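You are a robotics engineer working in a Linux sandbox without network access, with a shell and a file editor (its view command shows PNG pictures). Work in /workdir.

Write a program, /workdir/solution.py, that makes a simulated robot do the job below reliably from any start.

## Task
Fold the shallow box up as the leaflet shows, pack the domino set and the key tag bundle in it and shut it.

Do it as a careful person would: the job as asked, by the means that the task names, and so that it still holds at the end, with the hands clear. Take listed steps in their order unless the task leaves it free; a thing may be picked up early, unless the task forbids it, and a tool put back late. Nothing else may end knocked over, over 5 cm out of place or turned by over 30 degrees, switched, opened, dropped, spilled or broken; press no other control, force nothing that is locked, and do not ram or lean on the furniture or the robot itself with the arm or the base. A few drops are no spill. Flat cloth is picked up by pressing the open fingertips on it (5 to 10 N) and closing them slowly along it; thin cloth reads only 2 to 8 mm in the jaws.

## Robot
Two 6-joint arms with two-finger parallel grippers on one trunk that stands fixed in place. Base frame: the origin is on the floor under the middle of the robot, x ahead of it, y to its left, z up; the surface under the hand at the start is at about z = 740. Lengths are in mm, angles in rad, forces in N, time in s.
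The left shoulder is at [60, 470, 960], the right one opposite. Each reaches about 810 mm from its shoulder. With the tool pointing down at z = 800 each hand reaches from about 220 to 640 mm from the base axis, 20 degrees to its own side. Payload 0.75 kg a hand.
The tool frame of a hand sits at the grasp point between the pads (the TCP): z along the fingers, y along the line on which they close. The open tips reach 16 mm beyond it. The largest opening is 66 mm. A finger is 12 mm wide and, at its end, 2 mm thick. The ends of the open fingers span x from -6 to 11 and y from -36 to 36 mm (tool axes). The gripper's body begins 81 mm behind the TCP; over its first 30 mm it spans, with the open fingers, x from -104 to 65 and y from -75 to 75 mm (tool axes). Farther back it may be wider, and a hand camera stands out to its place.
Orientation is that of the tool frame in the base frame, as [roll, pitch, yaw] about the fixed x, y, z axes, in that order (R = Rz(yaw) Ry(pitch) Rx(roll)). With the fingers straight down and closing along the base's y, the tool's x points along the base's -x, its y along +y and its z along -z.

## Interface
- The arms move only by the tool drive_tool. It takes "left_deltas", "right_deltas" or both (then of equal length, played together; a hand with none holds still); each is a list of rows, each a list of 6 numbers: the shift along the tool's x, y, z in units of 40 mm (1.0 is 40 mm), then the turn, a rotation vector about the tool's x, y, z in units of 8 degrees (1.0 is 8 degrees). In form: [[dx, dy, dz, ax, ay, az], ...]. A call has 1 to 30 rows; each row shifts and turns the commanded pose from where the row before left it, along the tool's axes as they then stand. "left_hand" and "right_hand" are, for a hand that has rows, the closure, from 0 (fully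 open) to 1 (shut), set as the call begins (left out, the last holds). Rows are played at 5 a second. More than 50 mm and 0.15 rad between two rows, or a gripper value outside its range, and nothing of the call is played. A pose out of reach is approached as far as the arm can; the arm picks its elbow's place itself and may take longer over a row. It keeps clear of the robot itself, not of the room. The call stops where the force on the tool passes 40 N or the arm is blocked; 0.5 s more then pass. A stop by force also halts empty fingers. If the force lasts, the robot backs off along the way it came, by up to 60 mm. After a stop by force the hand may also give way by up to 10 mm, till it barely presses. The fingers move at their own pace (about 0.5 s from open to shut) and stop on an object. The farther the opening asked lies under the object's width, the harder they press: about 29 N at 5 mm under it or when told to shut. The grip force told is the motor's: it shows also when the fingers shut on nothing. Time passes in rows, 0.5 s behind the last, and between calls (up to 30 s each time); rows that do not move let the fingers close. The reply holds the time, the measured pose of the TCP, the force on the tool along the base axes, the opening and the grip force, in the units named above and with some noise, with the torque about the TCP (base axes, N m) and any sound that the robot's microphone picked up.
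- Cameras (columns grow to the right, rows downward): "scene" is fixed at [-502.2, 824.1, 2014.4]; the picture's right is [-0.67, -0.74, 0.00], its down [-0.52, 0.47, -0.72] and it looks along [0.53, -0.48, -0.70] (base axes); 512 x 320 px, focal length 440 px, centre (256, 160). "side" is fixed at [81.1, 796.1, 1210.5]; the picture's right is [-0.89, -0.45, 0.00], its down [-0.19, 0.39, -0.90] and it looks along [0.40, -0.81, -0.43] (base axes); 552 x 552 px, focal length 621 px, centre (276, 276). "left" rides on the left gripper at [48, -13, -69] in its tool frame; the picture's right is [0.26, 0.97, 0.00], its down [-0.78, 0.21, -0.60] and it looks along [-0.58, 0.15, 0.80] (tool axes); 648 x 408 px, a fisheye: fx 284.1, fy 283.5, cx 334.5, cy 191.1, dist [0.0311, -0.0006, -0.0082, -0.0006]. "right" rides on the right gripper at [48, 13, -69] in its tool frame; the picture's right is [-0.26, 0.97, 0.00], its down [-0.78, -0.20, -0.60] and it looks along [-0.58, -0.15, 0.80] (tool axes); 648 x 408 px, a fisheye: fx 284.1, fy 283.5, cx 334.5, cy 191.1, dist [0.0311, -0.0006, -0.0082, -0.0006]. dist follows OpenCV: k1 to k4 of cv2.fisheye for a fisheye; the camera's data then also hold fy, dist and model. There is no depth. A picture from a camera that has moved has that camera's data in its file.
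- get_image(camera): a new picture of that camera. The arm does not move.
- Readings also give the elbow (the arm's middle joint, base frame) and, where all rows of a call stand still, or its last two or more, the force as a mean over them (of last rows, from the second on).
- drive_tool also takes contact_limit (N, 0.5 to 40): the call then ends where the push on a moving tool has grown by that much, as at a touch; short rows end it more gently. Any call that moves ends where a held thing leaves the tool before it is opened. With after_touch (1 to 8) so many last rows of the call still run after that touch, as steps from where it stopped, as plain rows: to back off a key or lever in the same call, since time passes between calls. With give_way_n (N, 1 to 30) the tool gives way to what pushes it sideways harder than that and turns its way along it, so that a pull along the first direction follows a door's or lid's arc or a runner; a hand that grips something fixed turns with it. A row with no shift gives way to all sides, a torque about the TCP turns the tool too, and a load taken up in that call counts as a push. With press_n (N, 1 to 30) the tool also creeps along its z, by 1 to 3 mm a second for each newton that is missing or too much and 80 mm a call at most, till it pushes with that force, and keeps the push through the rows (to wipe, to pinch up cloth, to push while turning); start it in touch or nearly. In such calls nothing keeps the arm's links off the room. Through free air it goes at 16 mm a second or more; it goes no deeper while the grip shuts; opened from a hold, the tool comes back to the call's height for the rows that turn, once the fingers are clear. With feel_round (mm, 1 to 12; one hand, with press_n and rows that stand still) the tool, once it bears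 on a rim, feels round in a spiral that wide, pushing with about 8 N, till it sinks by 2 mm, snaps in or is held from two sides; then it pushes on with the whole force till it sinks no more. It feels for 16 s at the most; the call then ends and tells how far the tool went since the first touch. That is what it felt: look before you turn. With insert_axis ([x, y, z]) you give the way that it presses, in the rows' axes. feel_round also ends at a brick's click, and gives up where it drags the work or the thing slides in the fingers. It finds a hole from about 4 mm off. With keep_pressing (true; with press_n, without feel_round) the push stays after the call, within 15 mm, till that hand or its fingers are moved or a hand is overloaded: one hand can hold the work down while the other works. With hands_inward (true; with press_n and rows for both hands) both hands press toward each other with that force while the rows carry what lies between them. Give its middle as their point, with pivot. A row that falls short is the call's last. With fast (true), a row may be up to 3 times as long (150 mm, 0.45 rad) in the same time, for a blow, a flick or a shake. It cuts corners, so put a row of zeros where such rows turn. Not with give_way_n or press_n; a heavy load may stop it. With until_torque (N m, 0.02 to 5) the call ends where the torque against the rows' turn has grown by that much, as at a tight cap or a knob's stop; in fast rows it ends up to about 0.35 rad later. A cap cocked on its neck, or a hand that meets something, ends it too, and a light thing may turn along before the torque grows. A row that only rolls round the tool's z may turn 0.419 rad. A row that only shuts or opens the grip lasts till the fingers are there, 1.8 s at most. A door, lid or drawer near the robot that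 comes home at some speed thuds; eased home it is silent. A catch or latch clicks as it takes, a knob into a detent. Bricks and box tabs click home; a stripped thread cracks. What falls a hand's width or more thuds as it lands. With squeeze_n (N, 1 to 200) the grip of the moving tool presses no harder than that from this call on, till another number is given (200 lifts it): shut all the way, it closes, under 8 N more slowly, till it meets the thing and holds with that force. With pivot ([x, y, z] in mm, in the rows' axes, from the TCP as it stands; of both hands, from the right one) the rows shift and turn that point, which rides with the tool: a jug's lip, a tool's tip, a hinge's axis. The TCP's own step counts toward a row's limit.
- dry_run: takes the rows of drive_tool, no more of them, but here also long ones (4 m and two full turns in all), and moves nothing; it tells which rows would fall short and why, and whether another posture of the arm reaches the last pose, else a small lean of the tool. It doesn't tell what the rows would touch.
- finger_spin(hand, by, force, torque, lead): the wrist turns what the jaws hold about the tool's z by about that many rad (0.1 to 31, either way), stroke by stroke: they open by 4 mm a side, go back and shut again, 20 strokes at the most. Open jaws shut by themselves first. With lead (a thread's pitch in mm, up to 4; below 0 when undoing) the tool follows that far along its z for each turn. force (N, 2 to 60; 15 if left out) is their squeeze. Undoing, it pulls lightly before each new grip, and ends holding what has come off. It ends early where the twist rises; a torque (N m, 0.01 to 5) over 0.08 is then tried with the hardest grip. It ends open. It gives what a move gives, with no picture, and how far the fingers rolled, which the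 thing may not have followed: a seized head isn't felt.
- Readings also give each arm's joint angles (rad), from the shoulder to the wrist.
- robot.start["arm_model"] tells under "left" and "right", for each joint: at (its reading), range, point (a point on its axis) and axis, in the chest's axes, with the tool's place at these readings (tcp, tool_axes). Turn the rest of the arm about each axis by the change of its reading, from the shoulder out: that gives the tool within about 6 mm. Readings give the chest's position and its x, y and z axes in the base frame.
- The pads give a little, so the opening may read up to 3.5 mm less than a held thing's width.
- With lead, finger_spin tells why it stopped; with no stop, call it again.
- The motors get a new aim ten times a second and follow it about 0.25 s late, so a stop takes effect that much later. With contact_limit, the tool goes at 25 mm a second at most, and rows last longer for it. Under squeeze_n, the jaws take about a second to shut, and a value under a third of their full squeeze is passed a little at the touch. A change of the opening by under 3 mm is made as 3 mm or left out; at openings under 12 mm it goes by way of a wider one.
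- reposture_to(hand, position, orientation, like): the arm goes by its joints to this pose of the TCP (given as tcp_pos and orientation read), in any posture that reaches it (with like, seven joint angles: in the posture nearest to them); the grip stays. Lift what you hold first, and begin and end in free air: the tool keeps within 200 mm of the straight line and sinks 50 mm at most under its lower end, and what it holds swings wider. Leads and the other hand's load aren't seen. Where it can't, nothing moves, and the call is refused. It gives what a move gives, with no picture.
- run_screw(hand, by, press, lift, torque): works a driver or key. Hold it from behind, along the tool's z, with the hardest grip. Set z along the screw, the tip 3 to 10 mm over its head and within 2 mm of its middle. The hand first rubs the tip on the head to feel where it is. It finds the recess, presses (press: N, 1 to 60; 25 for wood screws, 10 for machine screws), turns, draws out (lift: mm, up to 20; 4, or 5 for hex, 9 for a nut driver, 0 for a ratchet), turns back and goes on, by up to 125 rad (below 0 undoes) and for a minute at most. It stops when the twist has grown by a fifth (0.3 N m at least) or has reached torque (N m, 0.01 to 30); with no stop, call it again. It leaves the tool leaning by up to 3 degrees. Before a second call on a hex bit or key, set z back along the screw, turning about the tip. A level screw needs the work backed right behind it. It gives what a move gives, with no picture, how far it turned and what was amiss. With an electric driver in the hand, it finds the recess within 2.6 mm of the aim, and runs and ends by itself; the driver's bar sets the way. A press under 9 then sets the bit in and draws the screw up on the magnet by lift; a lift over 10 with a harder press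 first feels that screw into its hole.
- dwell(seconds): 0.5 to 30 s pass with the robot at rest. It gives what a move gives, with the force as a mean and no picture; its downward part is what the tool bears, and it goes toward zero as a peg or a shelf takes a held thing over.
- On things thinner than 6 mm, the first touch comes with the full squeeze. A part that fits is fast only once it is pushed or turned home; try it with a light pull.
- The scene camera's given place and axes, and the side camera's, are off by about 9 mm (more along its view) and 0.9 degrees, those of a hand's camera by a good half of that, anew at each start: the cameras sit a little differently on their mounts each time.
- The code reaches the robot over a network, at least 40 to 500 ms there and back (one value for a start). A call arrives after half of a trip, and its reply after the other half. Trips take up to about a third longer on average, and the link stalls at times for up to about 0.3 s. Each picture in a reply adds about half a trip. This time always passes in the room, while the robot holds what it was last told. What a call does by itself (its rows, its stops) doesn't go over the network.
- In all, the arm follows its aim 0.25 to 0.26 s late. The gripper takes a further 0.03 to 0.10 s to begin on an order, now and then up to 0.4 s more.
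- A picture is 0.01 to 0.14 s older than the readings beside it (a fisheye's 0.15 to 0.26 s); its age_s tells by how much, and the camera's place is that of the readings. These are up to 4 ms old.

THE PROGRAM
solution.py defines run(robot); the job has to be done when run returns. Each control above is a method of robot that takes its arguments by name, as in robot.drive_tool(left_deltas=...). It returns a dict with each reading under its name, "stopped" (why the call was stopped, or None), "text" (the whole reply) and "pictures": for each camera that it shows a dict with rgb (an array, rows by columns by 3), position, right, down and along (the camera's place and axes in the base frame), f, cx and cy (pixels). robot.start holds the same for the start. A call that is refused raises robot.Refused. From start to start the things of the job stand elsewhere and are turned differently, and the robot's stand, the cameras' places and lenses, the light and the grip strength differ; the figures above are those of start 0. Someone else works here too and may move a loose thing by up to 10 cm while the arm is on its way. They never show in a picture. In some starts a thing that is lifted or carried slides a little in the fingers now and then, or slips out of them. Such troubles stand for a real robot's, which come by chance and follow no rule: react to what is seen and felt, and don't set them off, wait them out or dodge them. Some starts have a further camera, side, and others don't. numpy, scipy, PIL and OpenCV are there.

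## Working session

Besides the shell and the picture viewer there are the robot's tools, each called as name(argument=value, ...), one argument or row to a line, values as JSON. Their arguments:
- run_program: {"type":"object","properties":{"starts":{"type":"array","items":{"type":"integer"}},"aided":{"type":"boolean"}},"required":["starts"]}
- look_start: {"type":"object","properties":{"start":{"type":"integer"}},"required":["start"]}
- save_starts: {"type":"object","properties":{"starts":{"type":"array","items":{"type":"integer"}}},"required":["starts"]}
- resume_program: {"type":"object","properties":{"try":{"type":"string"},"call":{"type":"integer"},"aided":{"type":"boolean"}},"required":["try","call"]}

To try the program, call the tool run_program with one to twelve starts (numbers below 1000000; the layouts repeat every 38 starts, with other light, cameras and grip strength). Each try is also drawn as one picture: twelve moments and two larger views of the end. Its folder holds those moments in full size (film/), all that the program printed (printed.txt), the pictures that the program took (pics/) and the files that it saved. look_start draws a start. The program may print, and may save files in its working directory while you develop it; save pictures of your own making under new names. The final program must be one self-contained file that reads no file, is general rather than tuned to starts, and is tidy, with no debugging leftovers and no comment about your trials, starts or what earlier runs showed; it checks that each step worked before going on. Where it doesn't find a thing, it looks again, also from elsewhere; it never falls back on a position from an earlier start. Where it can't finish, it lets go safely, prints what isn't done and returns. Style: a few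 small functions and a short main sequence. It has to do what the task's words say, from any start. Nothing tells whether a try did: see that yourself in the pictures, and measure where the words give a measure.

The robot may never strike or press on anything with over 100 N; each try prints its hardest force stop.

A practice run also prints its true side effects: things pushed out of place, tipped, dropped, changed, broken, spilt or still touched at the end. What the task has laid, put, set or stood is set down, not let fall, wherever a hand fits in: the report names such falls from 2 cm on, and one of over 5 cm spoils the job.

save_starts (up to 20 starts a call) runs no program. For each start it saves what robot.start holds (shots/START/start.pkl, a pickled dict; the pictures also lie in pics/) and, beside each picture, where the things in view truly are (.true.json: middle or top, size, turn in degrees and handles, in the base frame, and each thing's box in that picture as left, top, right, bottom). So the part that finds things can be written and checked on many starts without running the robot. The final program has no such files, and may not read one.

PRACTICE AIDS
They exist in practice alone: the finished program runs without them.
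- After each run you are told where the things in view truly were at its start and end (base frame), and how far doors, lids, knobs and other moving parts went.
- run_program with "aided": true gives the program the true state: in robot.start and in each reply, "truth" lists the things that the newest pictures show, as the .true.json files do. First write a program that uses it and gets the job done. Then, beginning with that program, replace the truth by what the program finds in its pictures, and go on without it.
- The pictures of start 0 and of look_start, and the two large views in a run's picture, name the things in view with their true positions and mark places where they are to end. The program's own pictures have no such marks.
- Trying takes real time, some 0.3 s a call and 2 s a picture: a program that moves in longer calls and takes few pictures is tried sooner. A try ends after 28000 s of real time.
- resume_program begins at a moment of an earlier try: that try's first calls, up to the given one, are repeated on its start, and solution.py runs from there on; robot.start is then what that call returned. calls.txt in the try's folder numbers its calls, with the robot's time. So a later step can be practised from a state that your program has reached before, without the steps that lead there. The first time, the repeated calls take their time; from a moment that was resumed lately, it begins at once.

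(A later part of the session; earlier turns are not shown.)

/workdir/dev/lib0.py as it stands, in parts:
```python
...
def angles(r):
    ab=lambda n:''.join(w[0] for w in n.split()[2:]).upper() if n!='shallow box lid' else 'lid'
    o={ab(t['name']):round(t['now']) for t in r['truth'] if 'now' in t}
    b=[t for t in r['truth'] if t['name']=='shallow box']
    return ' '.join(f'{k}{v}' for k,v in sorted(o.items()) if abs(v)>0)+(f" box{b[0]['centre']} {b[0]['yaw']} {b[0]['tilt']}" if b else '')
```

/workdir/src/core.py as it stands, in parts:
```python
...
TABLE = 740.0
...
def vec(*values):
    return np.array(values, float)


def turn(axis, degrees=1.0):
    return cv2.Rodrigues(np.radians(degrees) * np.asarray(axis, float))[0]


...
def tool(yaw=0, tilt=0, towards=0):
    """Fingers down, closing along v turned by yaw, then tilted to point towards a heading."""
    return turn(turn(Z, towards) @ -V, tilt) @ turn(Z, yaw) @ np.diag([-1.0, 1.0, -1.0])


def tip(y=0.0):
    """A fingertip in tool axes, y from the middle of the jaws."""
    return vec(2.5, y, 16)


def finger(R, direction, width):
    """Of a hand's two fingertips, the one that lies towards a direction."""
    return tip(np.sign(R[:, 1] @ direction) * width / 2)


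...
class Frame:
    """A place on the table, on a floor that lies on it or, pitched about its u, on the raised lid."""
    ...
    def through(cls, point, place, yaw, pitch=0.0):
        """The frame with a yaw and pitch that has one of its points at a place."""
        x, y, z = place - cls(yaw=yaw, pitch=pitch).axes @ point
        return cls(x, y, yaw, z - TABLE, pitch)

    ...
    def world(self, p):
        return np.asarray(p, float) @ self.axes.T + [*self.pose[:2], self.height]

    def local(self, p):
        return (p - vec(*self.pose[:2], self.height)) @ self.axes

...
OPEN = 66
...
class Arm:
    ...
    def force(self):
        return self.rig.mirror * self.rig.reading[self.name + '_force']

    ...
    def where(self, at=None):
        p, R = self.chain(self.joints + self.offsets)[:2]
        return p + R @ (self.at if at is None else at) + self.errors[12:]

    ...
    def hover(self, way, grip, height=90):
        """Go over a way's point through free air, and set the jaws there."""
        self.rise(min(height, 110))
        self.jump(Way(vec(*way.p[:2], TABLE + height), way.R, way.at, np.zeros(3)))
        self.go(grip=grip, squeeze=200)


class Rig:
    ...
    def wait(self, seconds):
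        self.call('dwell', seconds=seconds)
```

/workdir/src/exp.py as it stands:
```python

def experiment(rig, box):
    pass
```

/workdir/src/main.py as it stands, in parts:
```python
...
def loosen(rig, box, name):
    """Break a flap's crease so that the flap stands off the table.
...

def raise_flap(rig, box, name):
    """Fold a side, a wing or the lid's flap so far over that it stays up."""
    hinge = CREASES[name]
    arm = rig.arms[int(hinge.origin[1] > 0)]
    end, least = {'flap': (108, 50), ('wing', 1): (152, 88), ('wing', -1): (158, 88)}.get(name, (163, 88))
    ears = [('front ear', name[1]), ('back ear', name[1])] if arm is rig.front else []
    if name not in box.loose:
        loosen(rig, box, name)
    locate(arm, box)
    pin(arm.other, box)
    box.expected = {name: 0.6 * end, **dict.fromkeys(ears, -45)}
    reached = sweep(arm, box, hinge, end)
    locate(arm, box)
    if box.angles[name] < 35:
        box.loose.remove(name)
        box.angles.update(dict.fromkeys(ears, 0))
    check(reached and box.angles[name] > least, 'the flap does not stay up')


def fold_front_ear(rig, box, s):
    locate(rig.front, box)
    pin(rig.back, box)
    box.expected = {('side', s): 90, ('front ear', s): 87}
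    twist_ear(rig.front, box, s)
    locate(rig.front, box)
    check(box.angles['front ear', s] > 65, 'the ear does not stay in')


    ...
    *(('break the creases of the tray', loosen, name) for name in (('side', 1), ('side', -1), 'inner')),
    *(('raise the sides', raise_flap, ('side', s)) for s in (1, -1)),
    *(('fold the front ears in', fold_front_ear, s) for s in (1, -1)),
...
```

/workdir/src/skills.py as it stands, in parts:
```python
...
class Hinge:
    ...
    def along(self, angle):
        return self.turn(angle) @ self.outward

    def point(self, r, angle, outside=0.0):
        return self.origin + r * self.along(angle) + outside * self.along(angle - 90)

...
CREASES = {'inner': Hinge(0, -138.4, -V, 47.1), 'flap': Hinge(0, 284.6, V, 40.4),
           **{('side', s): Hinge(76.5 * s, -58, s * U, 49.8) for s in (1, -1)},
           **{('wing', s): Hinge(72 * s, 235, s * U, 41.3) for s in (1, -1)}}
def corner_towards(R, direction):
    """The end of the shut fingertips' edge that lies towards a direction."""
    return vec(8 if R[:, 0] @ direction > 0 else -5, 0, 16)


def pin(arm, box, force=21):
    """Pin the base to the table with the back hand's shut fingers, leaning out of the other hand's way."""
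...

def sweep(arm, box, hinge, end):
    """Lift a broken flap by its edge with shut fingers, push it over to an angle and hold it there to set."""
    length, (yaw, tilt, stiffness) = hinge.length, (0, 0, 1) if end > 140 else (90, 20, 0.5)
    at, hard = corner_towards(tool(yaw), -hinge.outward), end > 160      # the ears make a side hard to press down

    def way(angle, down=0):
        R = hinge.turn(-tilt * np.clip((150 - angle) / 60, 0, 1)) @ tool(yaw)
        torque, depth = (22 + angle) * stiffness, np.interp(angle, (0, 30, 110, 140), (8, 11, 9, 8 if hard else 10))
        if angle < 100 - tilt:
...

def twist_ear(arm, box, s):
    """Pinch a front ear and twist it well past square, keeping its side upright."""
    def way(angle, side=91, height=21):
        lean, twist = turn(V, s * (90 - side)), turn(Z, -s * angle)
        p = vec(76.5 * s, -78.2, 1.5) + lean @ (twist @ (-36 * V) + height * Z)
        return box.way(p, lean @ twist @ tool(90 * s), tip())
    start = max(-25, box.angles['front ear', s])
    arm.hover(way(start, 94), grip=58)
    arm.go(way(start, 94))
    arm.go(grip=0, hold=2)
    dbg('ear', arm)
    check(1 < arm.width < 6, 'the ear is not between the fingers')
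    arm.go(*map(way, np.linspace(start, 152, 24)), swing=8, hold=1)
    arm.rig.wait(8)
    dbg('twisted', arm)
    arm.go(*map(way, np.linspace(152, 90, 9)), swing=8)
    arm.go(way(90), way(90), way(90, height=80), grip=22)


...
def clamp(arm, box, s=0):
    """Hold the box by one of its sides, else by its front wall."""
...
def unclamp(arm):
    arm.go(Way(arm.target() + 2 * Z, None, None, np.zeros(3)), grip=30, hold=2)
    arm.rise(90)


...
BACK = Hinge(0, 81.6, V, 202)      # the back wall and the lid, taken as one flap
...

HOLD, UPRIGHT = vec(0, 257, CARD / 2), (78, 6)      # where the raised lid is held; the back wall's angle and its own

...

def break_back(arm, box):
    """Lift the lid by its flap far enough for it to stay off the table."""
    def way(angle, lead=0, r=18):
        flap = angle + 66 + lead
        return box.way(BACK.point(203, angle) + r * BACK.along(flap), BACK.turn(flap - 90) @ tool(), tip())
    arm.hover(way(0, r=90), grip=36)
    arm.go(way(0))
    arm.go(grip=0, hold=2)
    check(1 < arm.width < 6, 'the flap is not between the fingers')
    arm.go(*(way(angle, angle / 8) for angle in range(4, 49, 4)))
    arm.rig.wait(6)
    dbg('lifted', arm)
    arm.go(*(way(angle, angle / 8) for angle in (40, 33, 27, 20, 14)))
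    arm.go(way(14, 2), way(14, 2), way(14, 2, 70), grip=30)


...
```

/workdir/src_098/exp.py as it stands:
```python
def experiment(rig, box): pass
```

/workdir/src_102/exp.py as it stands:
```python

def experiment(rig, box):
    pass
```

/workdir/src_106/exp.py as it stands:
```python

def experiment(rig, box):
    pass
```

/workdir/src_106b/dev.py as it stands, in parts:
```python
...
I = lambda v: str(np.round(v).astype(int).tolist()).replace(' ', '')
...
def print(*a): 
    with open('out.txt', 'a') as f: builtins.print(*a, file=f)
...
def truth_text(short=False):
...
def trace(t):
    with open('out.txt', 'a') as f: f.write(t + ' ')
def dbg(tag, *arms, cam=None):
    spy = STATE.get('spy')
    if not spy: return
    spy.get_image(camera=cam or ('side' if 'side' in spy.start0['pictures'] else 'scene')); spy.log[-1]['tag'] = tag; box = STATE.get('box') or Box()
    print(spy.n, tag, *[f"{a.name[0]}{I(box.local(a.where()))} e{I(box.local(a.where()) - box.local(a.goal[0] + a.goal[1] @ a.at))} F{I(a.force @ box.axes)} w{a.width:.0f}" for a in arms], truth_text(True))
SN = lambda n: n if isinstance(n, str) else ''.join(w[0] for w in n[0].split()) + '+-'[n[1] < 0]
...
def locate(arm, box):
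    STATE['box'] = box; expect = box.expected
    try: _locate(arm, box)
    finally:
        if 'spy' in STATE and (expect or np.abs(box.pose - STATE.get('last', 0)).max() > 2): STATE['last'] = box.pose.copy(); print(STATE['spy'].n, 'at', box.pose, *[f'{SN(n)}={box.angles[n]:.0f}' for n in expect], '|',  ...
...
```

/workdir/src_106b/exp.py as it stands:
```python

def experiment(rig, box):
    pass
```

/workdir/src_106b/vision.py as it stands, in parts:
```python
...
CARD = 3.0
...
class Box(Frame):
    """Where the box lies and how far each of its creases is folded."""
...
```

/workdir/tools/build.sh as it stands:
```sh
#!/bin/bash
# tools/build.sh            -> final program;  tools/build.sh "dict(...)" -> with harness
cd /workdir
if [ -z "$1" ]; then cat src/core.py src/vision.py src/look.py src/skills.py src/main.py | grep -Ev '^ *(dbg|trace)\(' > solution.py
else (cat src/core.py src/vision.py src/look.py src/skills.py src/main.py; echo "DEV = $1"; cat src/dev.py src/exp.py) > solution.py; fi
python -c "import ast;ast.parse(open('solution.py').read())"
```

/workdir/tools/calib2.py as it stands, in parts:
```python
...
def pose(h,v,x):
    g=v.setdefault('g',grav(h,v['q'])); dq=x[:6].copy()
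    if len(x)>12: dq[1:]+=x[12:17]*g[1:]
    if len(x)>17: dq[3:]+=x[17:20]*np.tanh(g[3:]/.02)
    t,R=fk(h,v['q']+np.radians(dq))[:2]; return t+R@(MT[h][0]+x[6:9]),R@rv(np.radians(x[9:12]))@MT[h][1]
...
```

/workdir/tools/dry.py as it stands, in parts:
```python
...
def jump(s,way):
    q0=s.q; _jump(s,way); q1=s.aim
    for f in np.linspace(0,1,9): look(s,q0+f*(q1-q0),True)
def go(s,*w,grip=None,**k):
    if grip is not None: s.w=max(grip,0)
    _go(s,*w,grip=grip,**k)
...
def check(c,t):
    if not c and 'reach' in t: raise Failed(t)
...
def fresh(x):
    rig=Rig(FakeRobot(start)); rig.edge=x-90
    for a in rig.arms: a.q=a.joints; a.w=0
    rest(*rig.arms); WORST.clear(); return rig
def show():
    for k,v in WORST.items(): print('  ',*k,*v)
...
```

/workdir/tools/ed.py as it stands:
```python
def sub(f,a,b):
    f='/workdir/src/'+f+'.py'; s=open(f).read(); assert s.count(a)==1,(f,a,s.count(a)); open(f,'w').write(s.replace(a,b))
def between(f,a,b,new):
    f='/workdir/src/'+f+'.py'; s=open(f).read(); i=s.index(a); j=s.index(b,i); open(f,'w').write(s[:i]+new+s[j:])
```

```bash
cd /workdir; cat > /tmp/e3.py <<'EOF'
exec(open('tools/ed.py').read())
sub('dev',"for a in arms], truth_text(True))","for a in arms], truth_text(not tag.endswith('!')))")
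between('skills','HOLD, UPRIGHT =','def break_back(','''HOLD, LEANING = vec(0, 257, CARD / 2), (66, 14)      # where the lid is held; the back wall's angle then, and its own
ASLANT = tool(0, 20)                                 # a hand that holds the lid leans towards the robot


def lid_frame(box, wall, lid):
    """Where the lid is with these angles of the back wall's crease and its own."""
    return Frame.through(vec(0, 131.8, CARD / 2), box.world(BACK.point(50.2, wall)), box.pose[2], wall + lid)


def lift_lid(arm, box):
    """Slide one finger under the lid, lift the lid on it, pinch it across its flap and stand the back wall up."""
    def way(r, angle, outside=1.5, pull=0):
        R = BACK.turn(max(angle + 10, 45) - 90) @ tool(0, np.interp(angle, (10, 40), (0, 20)))
        p = BACK.point(r, angle, outside)
        return box.way(vec(*p[:2], max(p[2], 5.5)), R, finger(R, V, OPEN), pull * BACK.along(angle + 130))

    def held(wall, lid):
        return lid_frame(box, wall, lid).way(HOLD, turn(U, -90) @ ASLANT, tip())
    start = box.angles['back'] + 0.75 * box.angles['lid']
    first = way(262, start, 25)
    arm.hover(first, OPEN, max(90, first.p[2] - TABLE + 30))
    arm.go(first._replace(p=first.p + 10 * Z))
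    arm.go(first, way(218, start, 25), step=8)
    dbg('under', arm)
    arm.go(*(way(np.interp(angle, (3, 16, 40), (215, 194, 175)), angle, pull=1.2)
             for angle in np.linspace(start + 3, max(52, start + 8), 14)), hold=1)
    dbg('scooped', arm)
    arm.go(grip=0, hold=3)
    dbg('pinched', arm)
    check(1 < arm.width < 6, 'the lid is not between the fingers')
    arm.go(held(62, 10), held(74, 2), held(86, -6))
    arm.rig.wait(8)
    dbg('upright!', arm)
    arm.go(held(76, 4), held(*LEANING))
    dbg('leaning!', arm)


def push_wing(arm, box, s, end=162):
    """Push a wing of the held lid over with shut fingers and hold it there to set. Tells how far it went.

    Both arms give by centimetres, so the other one braces, and each stage makes up for what the last one missed."""
    hinge, holder, lid = CREASES['wing', s], arm.other, lid_frame(box, *LEANING)
    at, miss = corner_towards(tool(), -hinge.outward), np.zeros(3)

    def stage(angle, load=1):
        depth, torque = np.interp(angle, (40, 100), (14, 10)), load * (15 + 0.85 * angle)
        if angle < 100:
            p = hinge.point(hinge.length, angle, 1.5) - depth * hinge.along(100)
            F = torque / hinge.length * hinge.along(angle + 90) - 2.5 * load * np.cos(np.radians(angle)) * hinge.along(angle)
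        else:
            p, F = hinge.point(hinge.length - depth, angle, 1.5), torque / (hinge.length - depth) * hinge.along(angle + 90)
        holder.go(lid.way(HOLD, F=-F))
        arm.go(lid.way(p + miss, F=F), step=10, hold=1)
        felt = lid.local(arm.where()) - lid.local(holder.where()) + HOLD
        miss[:] += 0.7 * (p - felt)
        dbg(f'w{angle:.0f} felt {hinge.angle(felt):.0f} e{I(felt - p)} m{I(miss)} ff{I(lid.axes @ F)}', arm, holder)
        return hinge.angle(felt)
    start = hinge.point(hinge.length + 14, 0)
    arm.jump(lid.way(start + 90 * Z, tool(), at))
    arm.go(lid.way(start), grip=0)
    stage(box.angles['wing', s], 0)
    for angle in np.linspace(box.angles['wing', s], end, 10):
        stage(angle)
    for _ in range(4):
        if abs(stage(end) - end) < 4:
            break
    arm.rig.wait(10)
    reached = stage(end)
    for angle, load in ((135, 0.6), (115, 0.3), (100, 0), (75, 0)):
        stage(angle, load)
    arm.go(lid.way(start + 90 * Z))
    return reached


def twist_flap(arm, box):
    """Shift the grip from the lid to its flap, and open the lid wide while the flap stays up."""
    flap = CREASES['flap']

    def way(share, angle, r=18):
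        lid = lid_frame(box, *np.multiply(share, LEANING) + 0.6)
        return lid.way(flap.point(r, angle), flap.turn(angle - 90) @ ASLANT, tip())
    arm.go(grip=12, hold=2)
    arm.go(way(1, 0), hold=1)
    arm.go(grip=0, hold=2)
    dbg('flap', arm)
    check(1 < arm.width < 6, 'the flap is not between the fingers')
    arm.go(*(way(1 - f, f * 110) for f in np.linspace(0, 1, 24)), hold=1)
    arm.rig.wait(10)
    dbg('twisted!', arm)
    arm.go(*(way(0, angle) for angle in range(100, 65, -8)))
    arm.go(way(0, 66), way(0, 66), way(0, 66, 80), grip=30)


''')
between('skills','def sweep(arm','def twist_ear(','''def sweep(arm, box, hinge, end=163):
    """Lift a broken side by its edge with shut fingers, push it over and hold it there to set.

    Its ears make it hard to press down at the end."""
    length, R = hinge.length, tool()
    at = corner_towards(R, -hinge.outward)

    def way(angle, down=0):
        torque, depth = 22 + angle, np.interp(angle, (0, 30, 110, 140), (8, 11, 9, 8))
        if angle < 100:
            pull = torque / length * hinge.along(angle + 90) - 3 * np.cos(np.radians(angle)) * hinge.along(angle)
            return box.way(hinge.point(length, angle, 1.5) - depth * hinge.along(100), R, at, pull)
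        pull = torque / (length - depth) * hinge.along(angle + 90)
        return box.way(hinge.point(length - depth, angle, 1.5), R, at, pull + down * hinge.along(255))
    first = box.local(way(18).p)
    first[2] = max(first[2], 6)
    start = first + 8 * hinge.outward
    arm.hover(way(18)._replace(p=box.world(start)), grip=0)
    arm.go(box.way(start + 12 * Z))
    arm.go(box.way(start), box.way(first), *map(way, range(24, 151, 6)), step=8, hold=1)
    for down in range(4, 25, 4):
        arm.go(way(end, down), step=5, hold=1)
        trace(f'{hinge.angle(box.local(arm.where())):.0f}/{arm.force[2]:.0f}')
        if hinge.angle(box.local(arm.where())) > end - 5 or arm.force[2] > 27:
            break
    arm.rig.wait(10)
    reached = hinge.angle(box.local(arm.where())) > end - 12
    dbg('swept', arm)
    arm.go(*(box.way(hinge.point(length - 6, angle, 1.5), F=(angle - 90) / 20 * hinge.along(angle + 90))
             for angle in np.linspace(end - 10, 95, 5)),
           box.way(hinge.point(length - 6, 76, 3)), box.way(hinge.point(length + 45, 84, 8)))
    return reached


''')
between('main','def raise_flap(','def fold_front_ear(','''def raise_side(rig, box, s):
    """Fold a side so far over that it stays up."""
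    side, ears = ('side', s), [('front ear', s), ('back ear', s)]
    if side not in box.loose:
        loosen(rig, box, side)
    locate(rig.front, box)
    pin(rig.back, box)
    box.expected = {side: 98, **dict.fromkeys(ears, -45)}
    reached = sweep(rig.front, box, CREASES[side])
    locate(rig.front, box)
    if box.angles[side] < 35:
        box.loose.remove(side)
        box.angles.update(dict.fromkeys(ears, 0))
    check(reached and box.angles[side] > 88, 'the side does not stay up')


''')
sub('main',"raise_flap, ('side', s)) for s","raise_side, s) for s")
open('src/exp.py','w').write('''
def experiment(rig, box):
    locate(rig.back, box)
    clamp(rig.front, box)
    lift_lid(rig.back, box)
    unclamp(rig.front)
    dbg('free!', rig.back)
    for s in (1, -1):
        print('reached', push_wing(rig.front, box, s))
        dbg('done!', rig.back)
    clamp(rig.front, box)
    twist_flap(rig.back, box)
    unclamp(rig.front)
    box.expected = {'flap': 66, ('wing', 1): 97, ('wing', -1): 97}
    locate(rig.back, box)
''')
EOF
python /tmp/e3.py; cat > /tmp/t1.py <<'EOF'
exec(open('/workdir/tools/dry.py').read()); exec(open('/workdir/src/exp.py').read())
for x,y in ((448,-137),(448,-157),(402,-78),(395,-98)):
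    r=fresh(x); b=Box(x,y,0); print(x,y); b.angles.update({('wing',1):25,('wing',-1):25})
    try: experiment(r,b)
    except Failed as e: print(e)
    show()
EOF
python /tmp/t1.py
```

```text
448 -137
reached 161.99999999999994
reached 161.99999999999997
   push_wing hands 38.0 fin-fin
   twist_flap l wrist 0.18 
448 -157
reached 162.0
reached 162.00000000000006
   lift_lid l reach 7.0 
   push_wing hands 38.0 fin-fin
   twist_flap l reach 7.0 
   twist_flap l wrist 0.19 
402 -78
reached 162.00000000000009
reached 161.99999999999983
the left hand cannot reach [402. 213. 762.]
   push_wing hands 38.0 fin-fin
   twist_flap l wrist 0.11 
395 -98
reached 162.00000000000017
reached 161.99999999999994
the left hand cannot reach [395. 193. 762.]
   push_wing hands 38.0 fin-fin
   twist_flap l wrist 0.13 
```

```bash
cd /workdir; cat > /tmp/e4.py <<'EOF'
exec(open('tools/ed.py').read())
between('skills','HOLD, LEANING =','def lid_frame(','''HOLD, LEANING = vec(0, 257, CARD / 2), (66, 14)      # where the lid is held; the back wall's angle then, and its own


''')
sub('skills','''def lift_lid(arm, box):''','''def holding_lid(box, wall, lid):
    """The way of a hand that holds the lid from its end, leaning towards the robot for reach."""
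    return lid_frame(box, wall, lid).way(HOLD, turn(U, -90) @ tool(0, 20), tip())


def lift_lid(arm, box):''')
sub('skills','''
    def held(wall, lid):
        return lid_frame(box, wall, lid).way(HOLD, turn(U, -90) @ ASLANT, tip())
''','')
sub('skills','arm.go(held(62, 10), held(74, 2), held(86, -6))','arm.go(*(holding_lid(box, *angles) for angles in ((62, 10), (74, 2), (86, -6))))')
sub('skills','arm.go(held(76, 4), held(*LEANING))','arm.go(holding_lid(box, 76, 4), holding_lid(box, *LEANING))')
between('skills','    def way(share, angle, r=18):','def break_back(','''    def way(wall, angle, r=18):
        return lid_frame(box, wall, wall / 5).way(flap.point(r, angle), flap.turn(angle - 90) @ tool(), tip())
    arm.go(holding_lid(box, 58, 12), holding_lid(box, 50, 10))
    arm.go(grip=12, hold=2)
    arm.go(way(50, 0), hold=1)
    arm.go(grip=0, hold=2)
    dbg('flap', arm)
    check(1 < arm.width < 6, 'the flap is not between the fingers')
    arm.go(*map(way, np.linspace(50, 1, 24), np.linspace(0, 110, 24)), hold=1)
    arm.rig.wait(10)
    dbg('twisted!', arm)
    arm.go(*(way(1, angle) for angle in range(100, 65, -8)))
    arm.go(way(1, 66), way(1, 66), way(1, 66, 80), grip=30)


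''')
EOF
python /tmp/e4.py; python /tmp/t1.py; tools/build.sh "dict(resume=('108_start2041',771), exp=1)"; ls runs/108_start2041/*.pkl | tail -3; tail -3 runs/108_start2041/calls.txt
```

```text
448 -137
reached 161.99999999999994
reached 161.99999999999997
   push_wing hands 38.0 fin-fin
448 -157
reached 162.0
reached 162.00000000000006
   lift_lid l reach 7.0 
   push_wing hands 38.0 fin-fin
402 -78
reached 162.00000000000009
reached 161.99999999999983
   push_wing hands 38.0 fin-fin
395 -98
reached 162.00000000000017
reached 161.99999999999994
   push_wing hands 38.0 fin-fin
runs/108_start2041/state729.pkl
runs/108_start2041/state76.pkl
runs/108_start2041/state771.pkl
769 1034.1 s drive_tool
770 1035.3 s dwell
771 1035.5 s get_image
```

resume_program(
  try="108_start2041",
  call=771,
  aided=true,
)

```text
start 2041: the program ran to its end; ended at 1242 s after 175 calls; force stops 0; side effects: none; picture: runs/109_start2041/film.png
truly, at the start (base frame, mm): shallow box middle [467.0, -60.0, 741.0], turned 20.0 degrees; domino set middle [580.0, -374.0, 753.0], turned 11.0 degrees; shallow box inside top [467.0, -59.0, 743.0], turned 20.0 degrees; key tag bundle middle [419.0, 309.0, 752.0], turned 116.0 degrees; shallow box left front ear middle [409.0, -196.0, 741.0], turned to -0.0 degrees (shut 90.0, open 0.0); shallow box left lid wing middle [308.0, 106.0, 741.0], turned to 0.0 degrees (shut 90.0, open 0.0); shallow box lid middle [395.0, 135.0, 741.0], turned to 0.0 degrees (shut 90.0, open 0.0); shallow box left side middle [372.0, -96.0, 741.0], turned to -0.0 degrees (shut 90.0, open 0.0); shallow box lid flap middle [361.0, 226.0, 741.0], turned to 0.0 degrees (shut 90.0, open 0.0); shallow box left back ear middle [335.0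, 4.0, 741.0], turned to 0.0 degrees (shut 90.0, open 0.0); shallow box back wall middle [430.0, 40.0, 741.0], turned to -0.0 degrees (shut 90.0, open 0.0); shallow box front wall middle [504.0, -161.0, 741.0], turned to -0.0 degrees (shut 90.0, open 0.0); shallow box wall top middle [514.0, -187.0, 741.0], turned to -0.0 degrees (shut 90.0, open 0.0); shallow box inner wall middle [524.0, -213.0, 741.0], turned to 0.0 degrees (shut 90.0, open 0.0); shallow box right lid wing middle [479.0, 170.0, 741.0], turned to 0.0 degrees (shut 90.0, open 0.0); shallow box right back ear middle [525.0, 74.0, 741.0], turned to 0.0 degrees (shut 90.0, open 0.0)
truly, at the end (base frame, mm): shallow box middle [407.0, -86.0, 741.0], turned 0.0 degrees; domino set middle [580.0, -374.0, 753.0], turned 11.0 degrees; shallow box inside top [407.0, -84.0, 743.0], turned 0.0 degrees; key tag bundle middle [447.0, 427.0, 752.0], turned 180.0 degrees; shallow box wall top middle [407.0, -165.0, 792.0], turned to 88.5 degrees (shut 90.0, open 0.0); shallow box inner wall middle [407.0, -161.0, 767.0], turned to 90.7 degrees (shut 90.0, open 0.0); shallow box front wall middle [407.0, -168.0, 767.0], turned to 89.4 degrees (shut 90.0, open 0.0); shallow box left front ear middle [360.0, -165.0, 767.0], turned to 89.6 degrees (shut 90.0, open 0.0); shallow box left lid wing middle [337.0, 124.0, 766.0], turned to 98.3 degrees (shut 90.0, open 0.0); shallow box left side middle [331.0, -86.0, 767.0], turned to 90.0 degrees (shut 90.0, open 0.0); shallow box right side middle [483.0, -86.0, 767.0], turned to 90.7 degrees (shut 90.0, open 0.0); shallow box lid flap middle [406.0, 207.0, 768.0], turned to 63.9 degrees (shut 90.0, open 0.0); shallow box lid middle [406.0, 122.0, 747.0], turned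 to -2.0 degrees (shut 90.0, open 0.0); shallow box left back ear middle [358.0, -14.0, 766.0], turned to 102.5 degrees (shut 90.0, open 0.0); shallow box right back ear middle [455.0, -14.0, 766.0], turned to 102.5 degrees (shut 90.0, open 0.0); shallow box right lid wing middle [474.0, 125.0, 766.0], turned to 101.4 degrees (shut 90.0, open 0.0)
truly, parts that move: shallow box left front ear turns from 90 (shut) to 0 (open) degrees: -0 at the start, -78.1 to 148.7 on the way, 89.6 at the end; shallow box left lid wing turns from 90 (shut) to 0 (open) degrees: 0 at the start, 0 to 171.8 on the way, 98.3 at the end; shallow box lid turns from 90 (shut) to 0 (open) degrees: 0 at the start, -2 to 13.1 on the way, -2 at the end; shallow box left side turns from 90 (shut) to 0 (open) degrees: -0 at the start, -0.2 to 160.7 on the way, 90 at the end; shallow box lid flap turns from 90 (shut) to 0 (open) degrees: 0 at the start, 0 to 109 on the way, 63.9 at the end; shallow box left back ear turns from 90 (shut) to 0 (open) degrees: 0 at the start, -78.1 to 172 on the way, 102.5 at the end; shallow box back wall turns from 90 (shut) to 0 (open) degrees: -0 at the start, -0.1 to 68.7 on the way, 67.4 at the end; shallow box front wall turns from 90 (shut) to 0 (open) degrees: -0 at the start, -0.1 to 90.6 on the way, 89.4 at the end
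937 twisted! l[3,280,24] e[3,2,2] F[-2,3,1] w2 d[-5.1 -1.8 0.1] LF109 lid-1
946 at [404.7 -82.7 0.3] flap=61 w+=96 w-=98 | d[-0.3 0.2 -0.4] LF64
real 584
```

```bash
cd /workdir; cut -c1-190 runs/109_start2041/out.txt
```

```text
776 at [400 -84.7 0.8] | d[-1.1 0.2 0.1] FW89 IW90 LBE103 LF26 LFE90 LLW32 LS90 RFE90 RLW27 RS91 WT89
781 clamp r[1,-77,26] e[1,1,0] F[1,1,7] w8  RBE103
787 under l[0,301,5] e[0,1,-1] F[-2,1,1] w66  LF28
789 scooped l[-5,189,137] e[-5,-2,-1] F[-2,3,-1] w66  lid13
791 pinched l[-4,189,138] e[-4,-1,-1] F[-1,3,0] w2  LF6 lid5
794 upright! l[-2,108,174] e[-2,1,-1] F[-2,4,-1] w2 d[-2.1 0.2 0.1] WT91 lid3
796 leaning! l[-2,123,169] e[-2,-1,-1] F[2,-5,-1] w2 d[-2.1 0.2 0.1] LF12 lid10
799 free! l[-2,123,170] e[-2,0,-1] F[2,-3,-1] w2 d[-3.1 -0.8 0.1] BW67
804 w29 felt 9 e[7,-5,1] m[-5,4,0] ff[0,0,0] r[114,113,145] e[3,-2,-5] F[5,3,-2] w0 l[-3,123,171] e[-3,0,0] F[0,-3,0] w2  
807 w29 felt 19 e[2,-5,7] m[-6,7,-5] ff[-2,0,0] r[113,109,148] e[7,-6,-5] F[9,1,-2] w0 l[1,126,172] e[1,2,1] F[-5,1,0] w2  RLW39
810 w44 felt 24 e[6,-3,2] m[-10,9,-7] ff[-2,0,0] r[108,105,150] e[9,-8,-7] F[9,1,-4] w0 l[-2,124,172] e[-2,1,1] F[-5,1,0] w2  LF10 RLW46 lid8
813 w59 felt 39 e[5,-4,0] m[-13,12,-7] ff[-2,0,0] r[97,96,151] e[9,-10,-10] F[10,0,-5] w0 l[-5,123,173] e[-5,-1,2] F[-6,2,2] w2  RLW60
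816 w74 felt 67 e[-1,-3,1] m[-12,14,-7] ff[-2,0,0] r[84,92,153] e[10,-10,-11] F[7,0,-5] w0 l[-2,125,174] e[-2,1,3] F[-4,2,2] w2  RLW87
819 w88 felt 94 e[-5,8,0] m[-8,9,-7] ff[-2,0,0] r[73,94,167] e[8,-5,-1] F[7,0,-2] w0 l[2,127,175] e[2,3,4] F[-5,0,-1] w2  RLW106
822 w103 felt 137 e[-20,1,-5] m[5,8,-4] ff[-3,1,0] r[54,102,160] e[-4,3,-2] F[6,1,-2] w0 l[7,130,176] e[7,7,5] F[-3,1,0] w2  RLW143
825 w118 felt 147 e[-15,2,-9] m[15,7,3] ff[-3,2,0] r[52,106,161] e[-12,9,0] F[-2,-4,3] w0 l[8,129,178] e[8,5,7] F[-2,3,-2] w2  RLW152
828 w133 felt 153 e[-10,1,-7] m[22,6,8] ff[-3,3,0] r[50,108,160] e[-18,13,0] F[-1,-4,2] w0 l[8,128,178] e[8,4,8] F[0,2,-2] w2  RLW157
831 w147 felt 166 e[-7,1,-8] m[27,6,14] ff[-2,4,-1] r[46,113,160] e[-23,17,0] F[-3,-5,3] w0 l[6,126,179] e[6,3,8] F[1,2,-1] w2  RLW165
834 w162 felt 175 e[-4,0,-7] m[30,5,18] ff[-2,5,-1] r[44,117,159] e[-26,20,0] F[-5,-6,2] w0 l[5,125,179] e[5,1,9] F[2,3,-2] w2  RLW172
837 w162 felt 173 e[-2,0,-6] m[31,5,23] ff[-2,5,-1] r[46,115,160] e[-27,23,0] F[1,-1,0] w0 l[5,124,180] e[5,0,10] F[3,1,-1] w2  
840 w162 felt 166 e[3,-2,-3] m[29,7,25] ff[-2,5,-1] r[47,109,158] e[-27,21,-2] F[3,0,0] w0 l[2,121,180] e[2,-2,10] F[2,2,-2] w2  RLW165
844 w162 felt 165 e[2,-1,-2] m[28,7,26] ff[-2,5,-1] r[47,108,161] e[-25,22,-1] F[3,-1,-1] w0 l[2,121,181] e[2,-3,11] F[1,3,-1] w2  lid6
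847 w135 felt 112 e[9,-2,10] m[21,9,19] ff[-2,2,0] r[63,86,162] e[-16,13,-3] F[3,1,-2] w0 l[3,123,180] e[3,0,9] F[0,0,1] w2  RLW120
850 w115 felt 96 e[9,1,13] m[15,8,10] ff[-1,0,0] r[72,81,165] e[-9,7,-1] F[-2,-1,1] w0 l[3,126,178] e[3,2,8] F[0,0,2] w2  RLW102 lid8
853 w100 felt 76 e[15,4,10] m[4,6,3] ff[0,0,0] r[82,82,164] e[0,1,0] F[-3,-2,2] w0 l[-1,125,175] e[-1,2,5] F[-1,-1,0] w2  
856 w75 felt 63 e[4,3,3] m[1,4,1] ff[0,0,0] r[89,91,161] e[-1,1,1] F[-4,-2,1] w0 l[-1,125,175] e[-1,2,4] F[0,1,0] w2  
reached 164.74704370180456
858 done! l[-1,125,175] e[-1,1,4] F[-1,0,-1] w2 d[-4.1 -4.8 0.1] 
863 w25 felt 7 e[1,-6,1] m[-1,4,-1] ff[0,0,0] r[-113,117,147] e[-1,-1,-3] F[-1,-1,1] w0 l[-2,125,174] e[-2,1,3] F[0,1,0] w2  
866 w25 felt 5 e[7,-6,-1] m[-5,8,0] ff[2,0,0] r[-110,117,147] e[3,-2,-6] F[-5,-1,-6] w0 l[-5,123,174] e[-5,-1,3] F[3,2,3] w2  LLW36
869 w40 felt 23 e[5,2,0] m[-9,7,0] ff[2,0,0] r[-108,108,156] e[5,-2,-3] F[0,2,-4] w0 l[-6,122,174] e[-6,-1,3] F[2,2,2] w2  LLW39
872 w55 felt 37 e[1,3,-3] m[-10,5,2] ff[2,0,0] r[-105,100,158] e[3,-1,-2] F[0,3,-3] w0 l[-7,120,173] e[-7,-3,3] F[3,-1,2] w2  LLW46
875 w71 felt 53 e[-3,3,-3] m[-8,3,4] ff[2,0,0] r[-100,93,159] e[-1,0,0] F[-1,3,-1] w0 l[-8,120,173] e[-8,-4,3] F[2,-1,0] w2  LLW56
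878 w86 felt 71 e[-6,3,0] m[-4,1,4] ff[2,0,0] r[-88,88,160] e[-2,2,2] F[-5,0,3] w0 l[-4,122,174] e[-4,-2,3] F[3,0,-1] w2  LLW65
881 w101 felt 112 e[7,3,2] m[-8,-2,3] ff[3,1,0] r[-69,85,160] e[2,-1,4] F[-5,-1,2] w0 l[-8,120,172] e[-8,-3,2] F[3,1,-1] w2  BW69 LLW100
884 w116 felt 121 e[4,-5,1] m[-11,1,2] ff[3,2,0] r[-64,86,153] e[4,-3,0] F[-5,-4,2] w0 l[-8,119,174] e[-8,-4,3] F[3,3,1] w2  LLW108
887 w132 felt 130 e[-4,-2,-4] m[-8,3,5] ff[3,3,0] r[-65,94,154] e[-1,0,-1] F[-6,-4,2] w0 l[-8,118,174] e[-8,-5,4] F[4,4,-1] w2  LLW114
890 w147 felt 147 e[-14,-2,-9] m[2,4,11] ff[2,4,-1] r[-67,104,155] e[-13,6,-1] F[-7,-5,2] w0 l[-7,117,177] e[-7,-7,6] F[5,3,-2] w2  LLW112
893 w162 felt 152 e[-18,-3,-3] m[14,7,14] ff[1,5,-1] r[-60,108,155] e[-19,9,-2] F[-9,-5,2] w0 l[1,120,178] e[1,-4,8] F[6,5,-2] w2  BW67 LLW114
896 w162 felt 151 e[-18,-4,-3] m[27,9,16] ff[1,5,-1] r[-56,110,155] e[-27,13,-5] F[-9,-7,1] w0 l[5,123,179] e[5,-1,8] F[7,6,0] w2  
899 w162 felt 157 e[-2,0,2] m[29,9,14] ff[1,5,-1] r[-39,107,160] e[-23,12,-3] F[-7,-3,1] w0 l[6,124,179] e[6,0,8] F[8,1,0] w2  LLW153
902 w162 felt 176 e[28,3,-6] m[9,7,18] ff[1,5,-1] r[-24,103,162] e[-10,7,-1] F[-4,-4,2] w0 l[-10,112,179] e[-10,-12,8] F[2,2,-1] w2  LLW172
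905 w162 felt 173 e[28,4,-2] m[-11,4,20] ff[1,5,-1] r[-33,94,163] e[1,2,2] F[3,0,-1] w0 l[-18,106,179] e[-18,-18,8] F[0,1,-1] w2  LLW167
909 w162 felt 169 e[22,0,0] m[-26,4,20] ff[1,5,-1] r[-44,88,161] e[9,-2,3] F[4,-1,0] w0 l[-23,103,181] e[-23,-21,10] F[0,2,-1] w2  LLW164
912 w135 felt 119 e[-3,2,14] m[-24,2,11] ff[2,2,0] r[-68,75,163] e[9,-3,2] F[2,0,-1] w0 l[-14,115,176] e[-14,-9,5] F[0,0,0] w2  LLW110
915 w115 felt 90 e[-13,-1,8] m[-15,3,5] ff[1,0,0] r[-80,80,160] e[4,-1,2] F[1,1,-2] w0 l[-7,121,176] e[-7,-3,5] F[-1,0,1] w2  LLW98
918 w100 felt 75 e[-15,-3,6] m[-4,5,1] ff[0,0,0] r[-84,84,157] e[-1,-1,-1] F[-1,-2,1] w0 l[-1,125,176] e[-1,1,5] F[0,1,0] w2  
921 w75 felt 61 e[-4,0,2] m[-1,5,-1] ff[0,0,0] r[-91,92,158] e[-1,-1,-1] F[1,0,-2] w0 l[-1,125,174] e[-1,2,4] F[-1,1,1] w2  
reached 169.20703492127436
923 done! l[-1,125,174] e[-1,2,4] F[-1,1,1] w2 d[-6.1 -4.8 0.1] 
928 clamp r[0,-77,25] e[0,1,-1] F[1,2,6] w9  lid10
934 flap l[-1,201,188] e[-1,2,0] F[-1,2,0] w2  LF2 WT89 lid3
937 twisted! l[3,280,24] e[3,2,2] F[-2,3,1] w2 d[-5.1 -1.8 0.1] LF109 lid-1
946 at [404.7 -82.7 0.3] flap=61 w+=96 w-=98 | d[-0.3 0.2 -0.4] LF64
real 584
```

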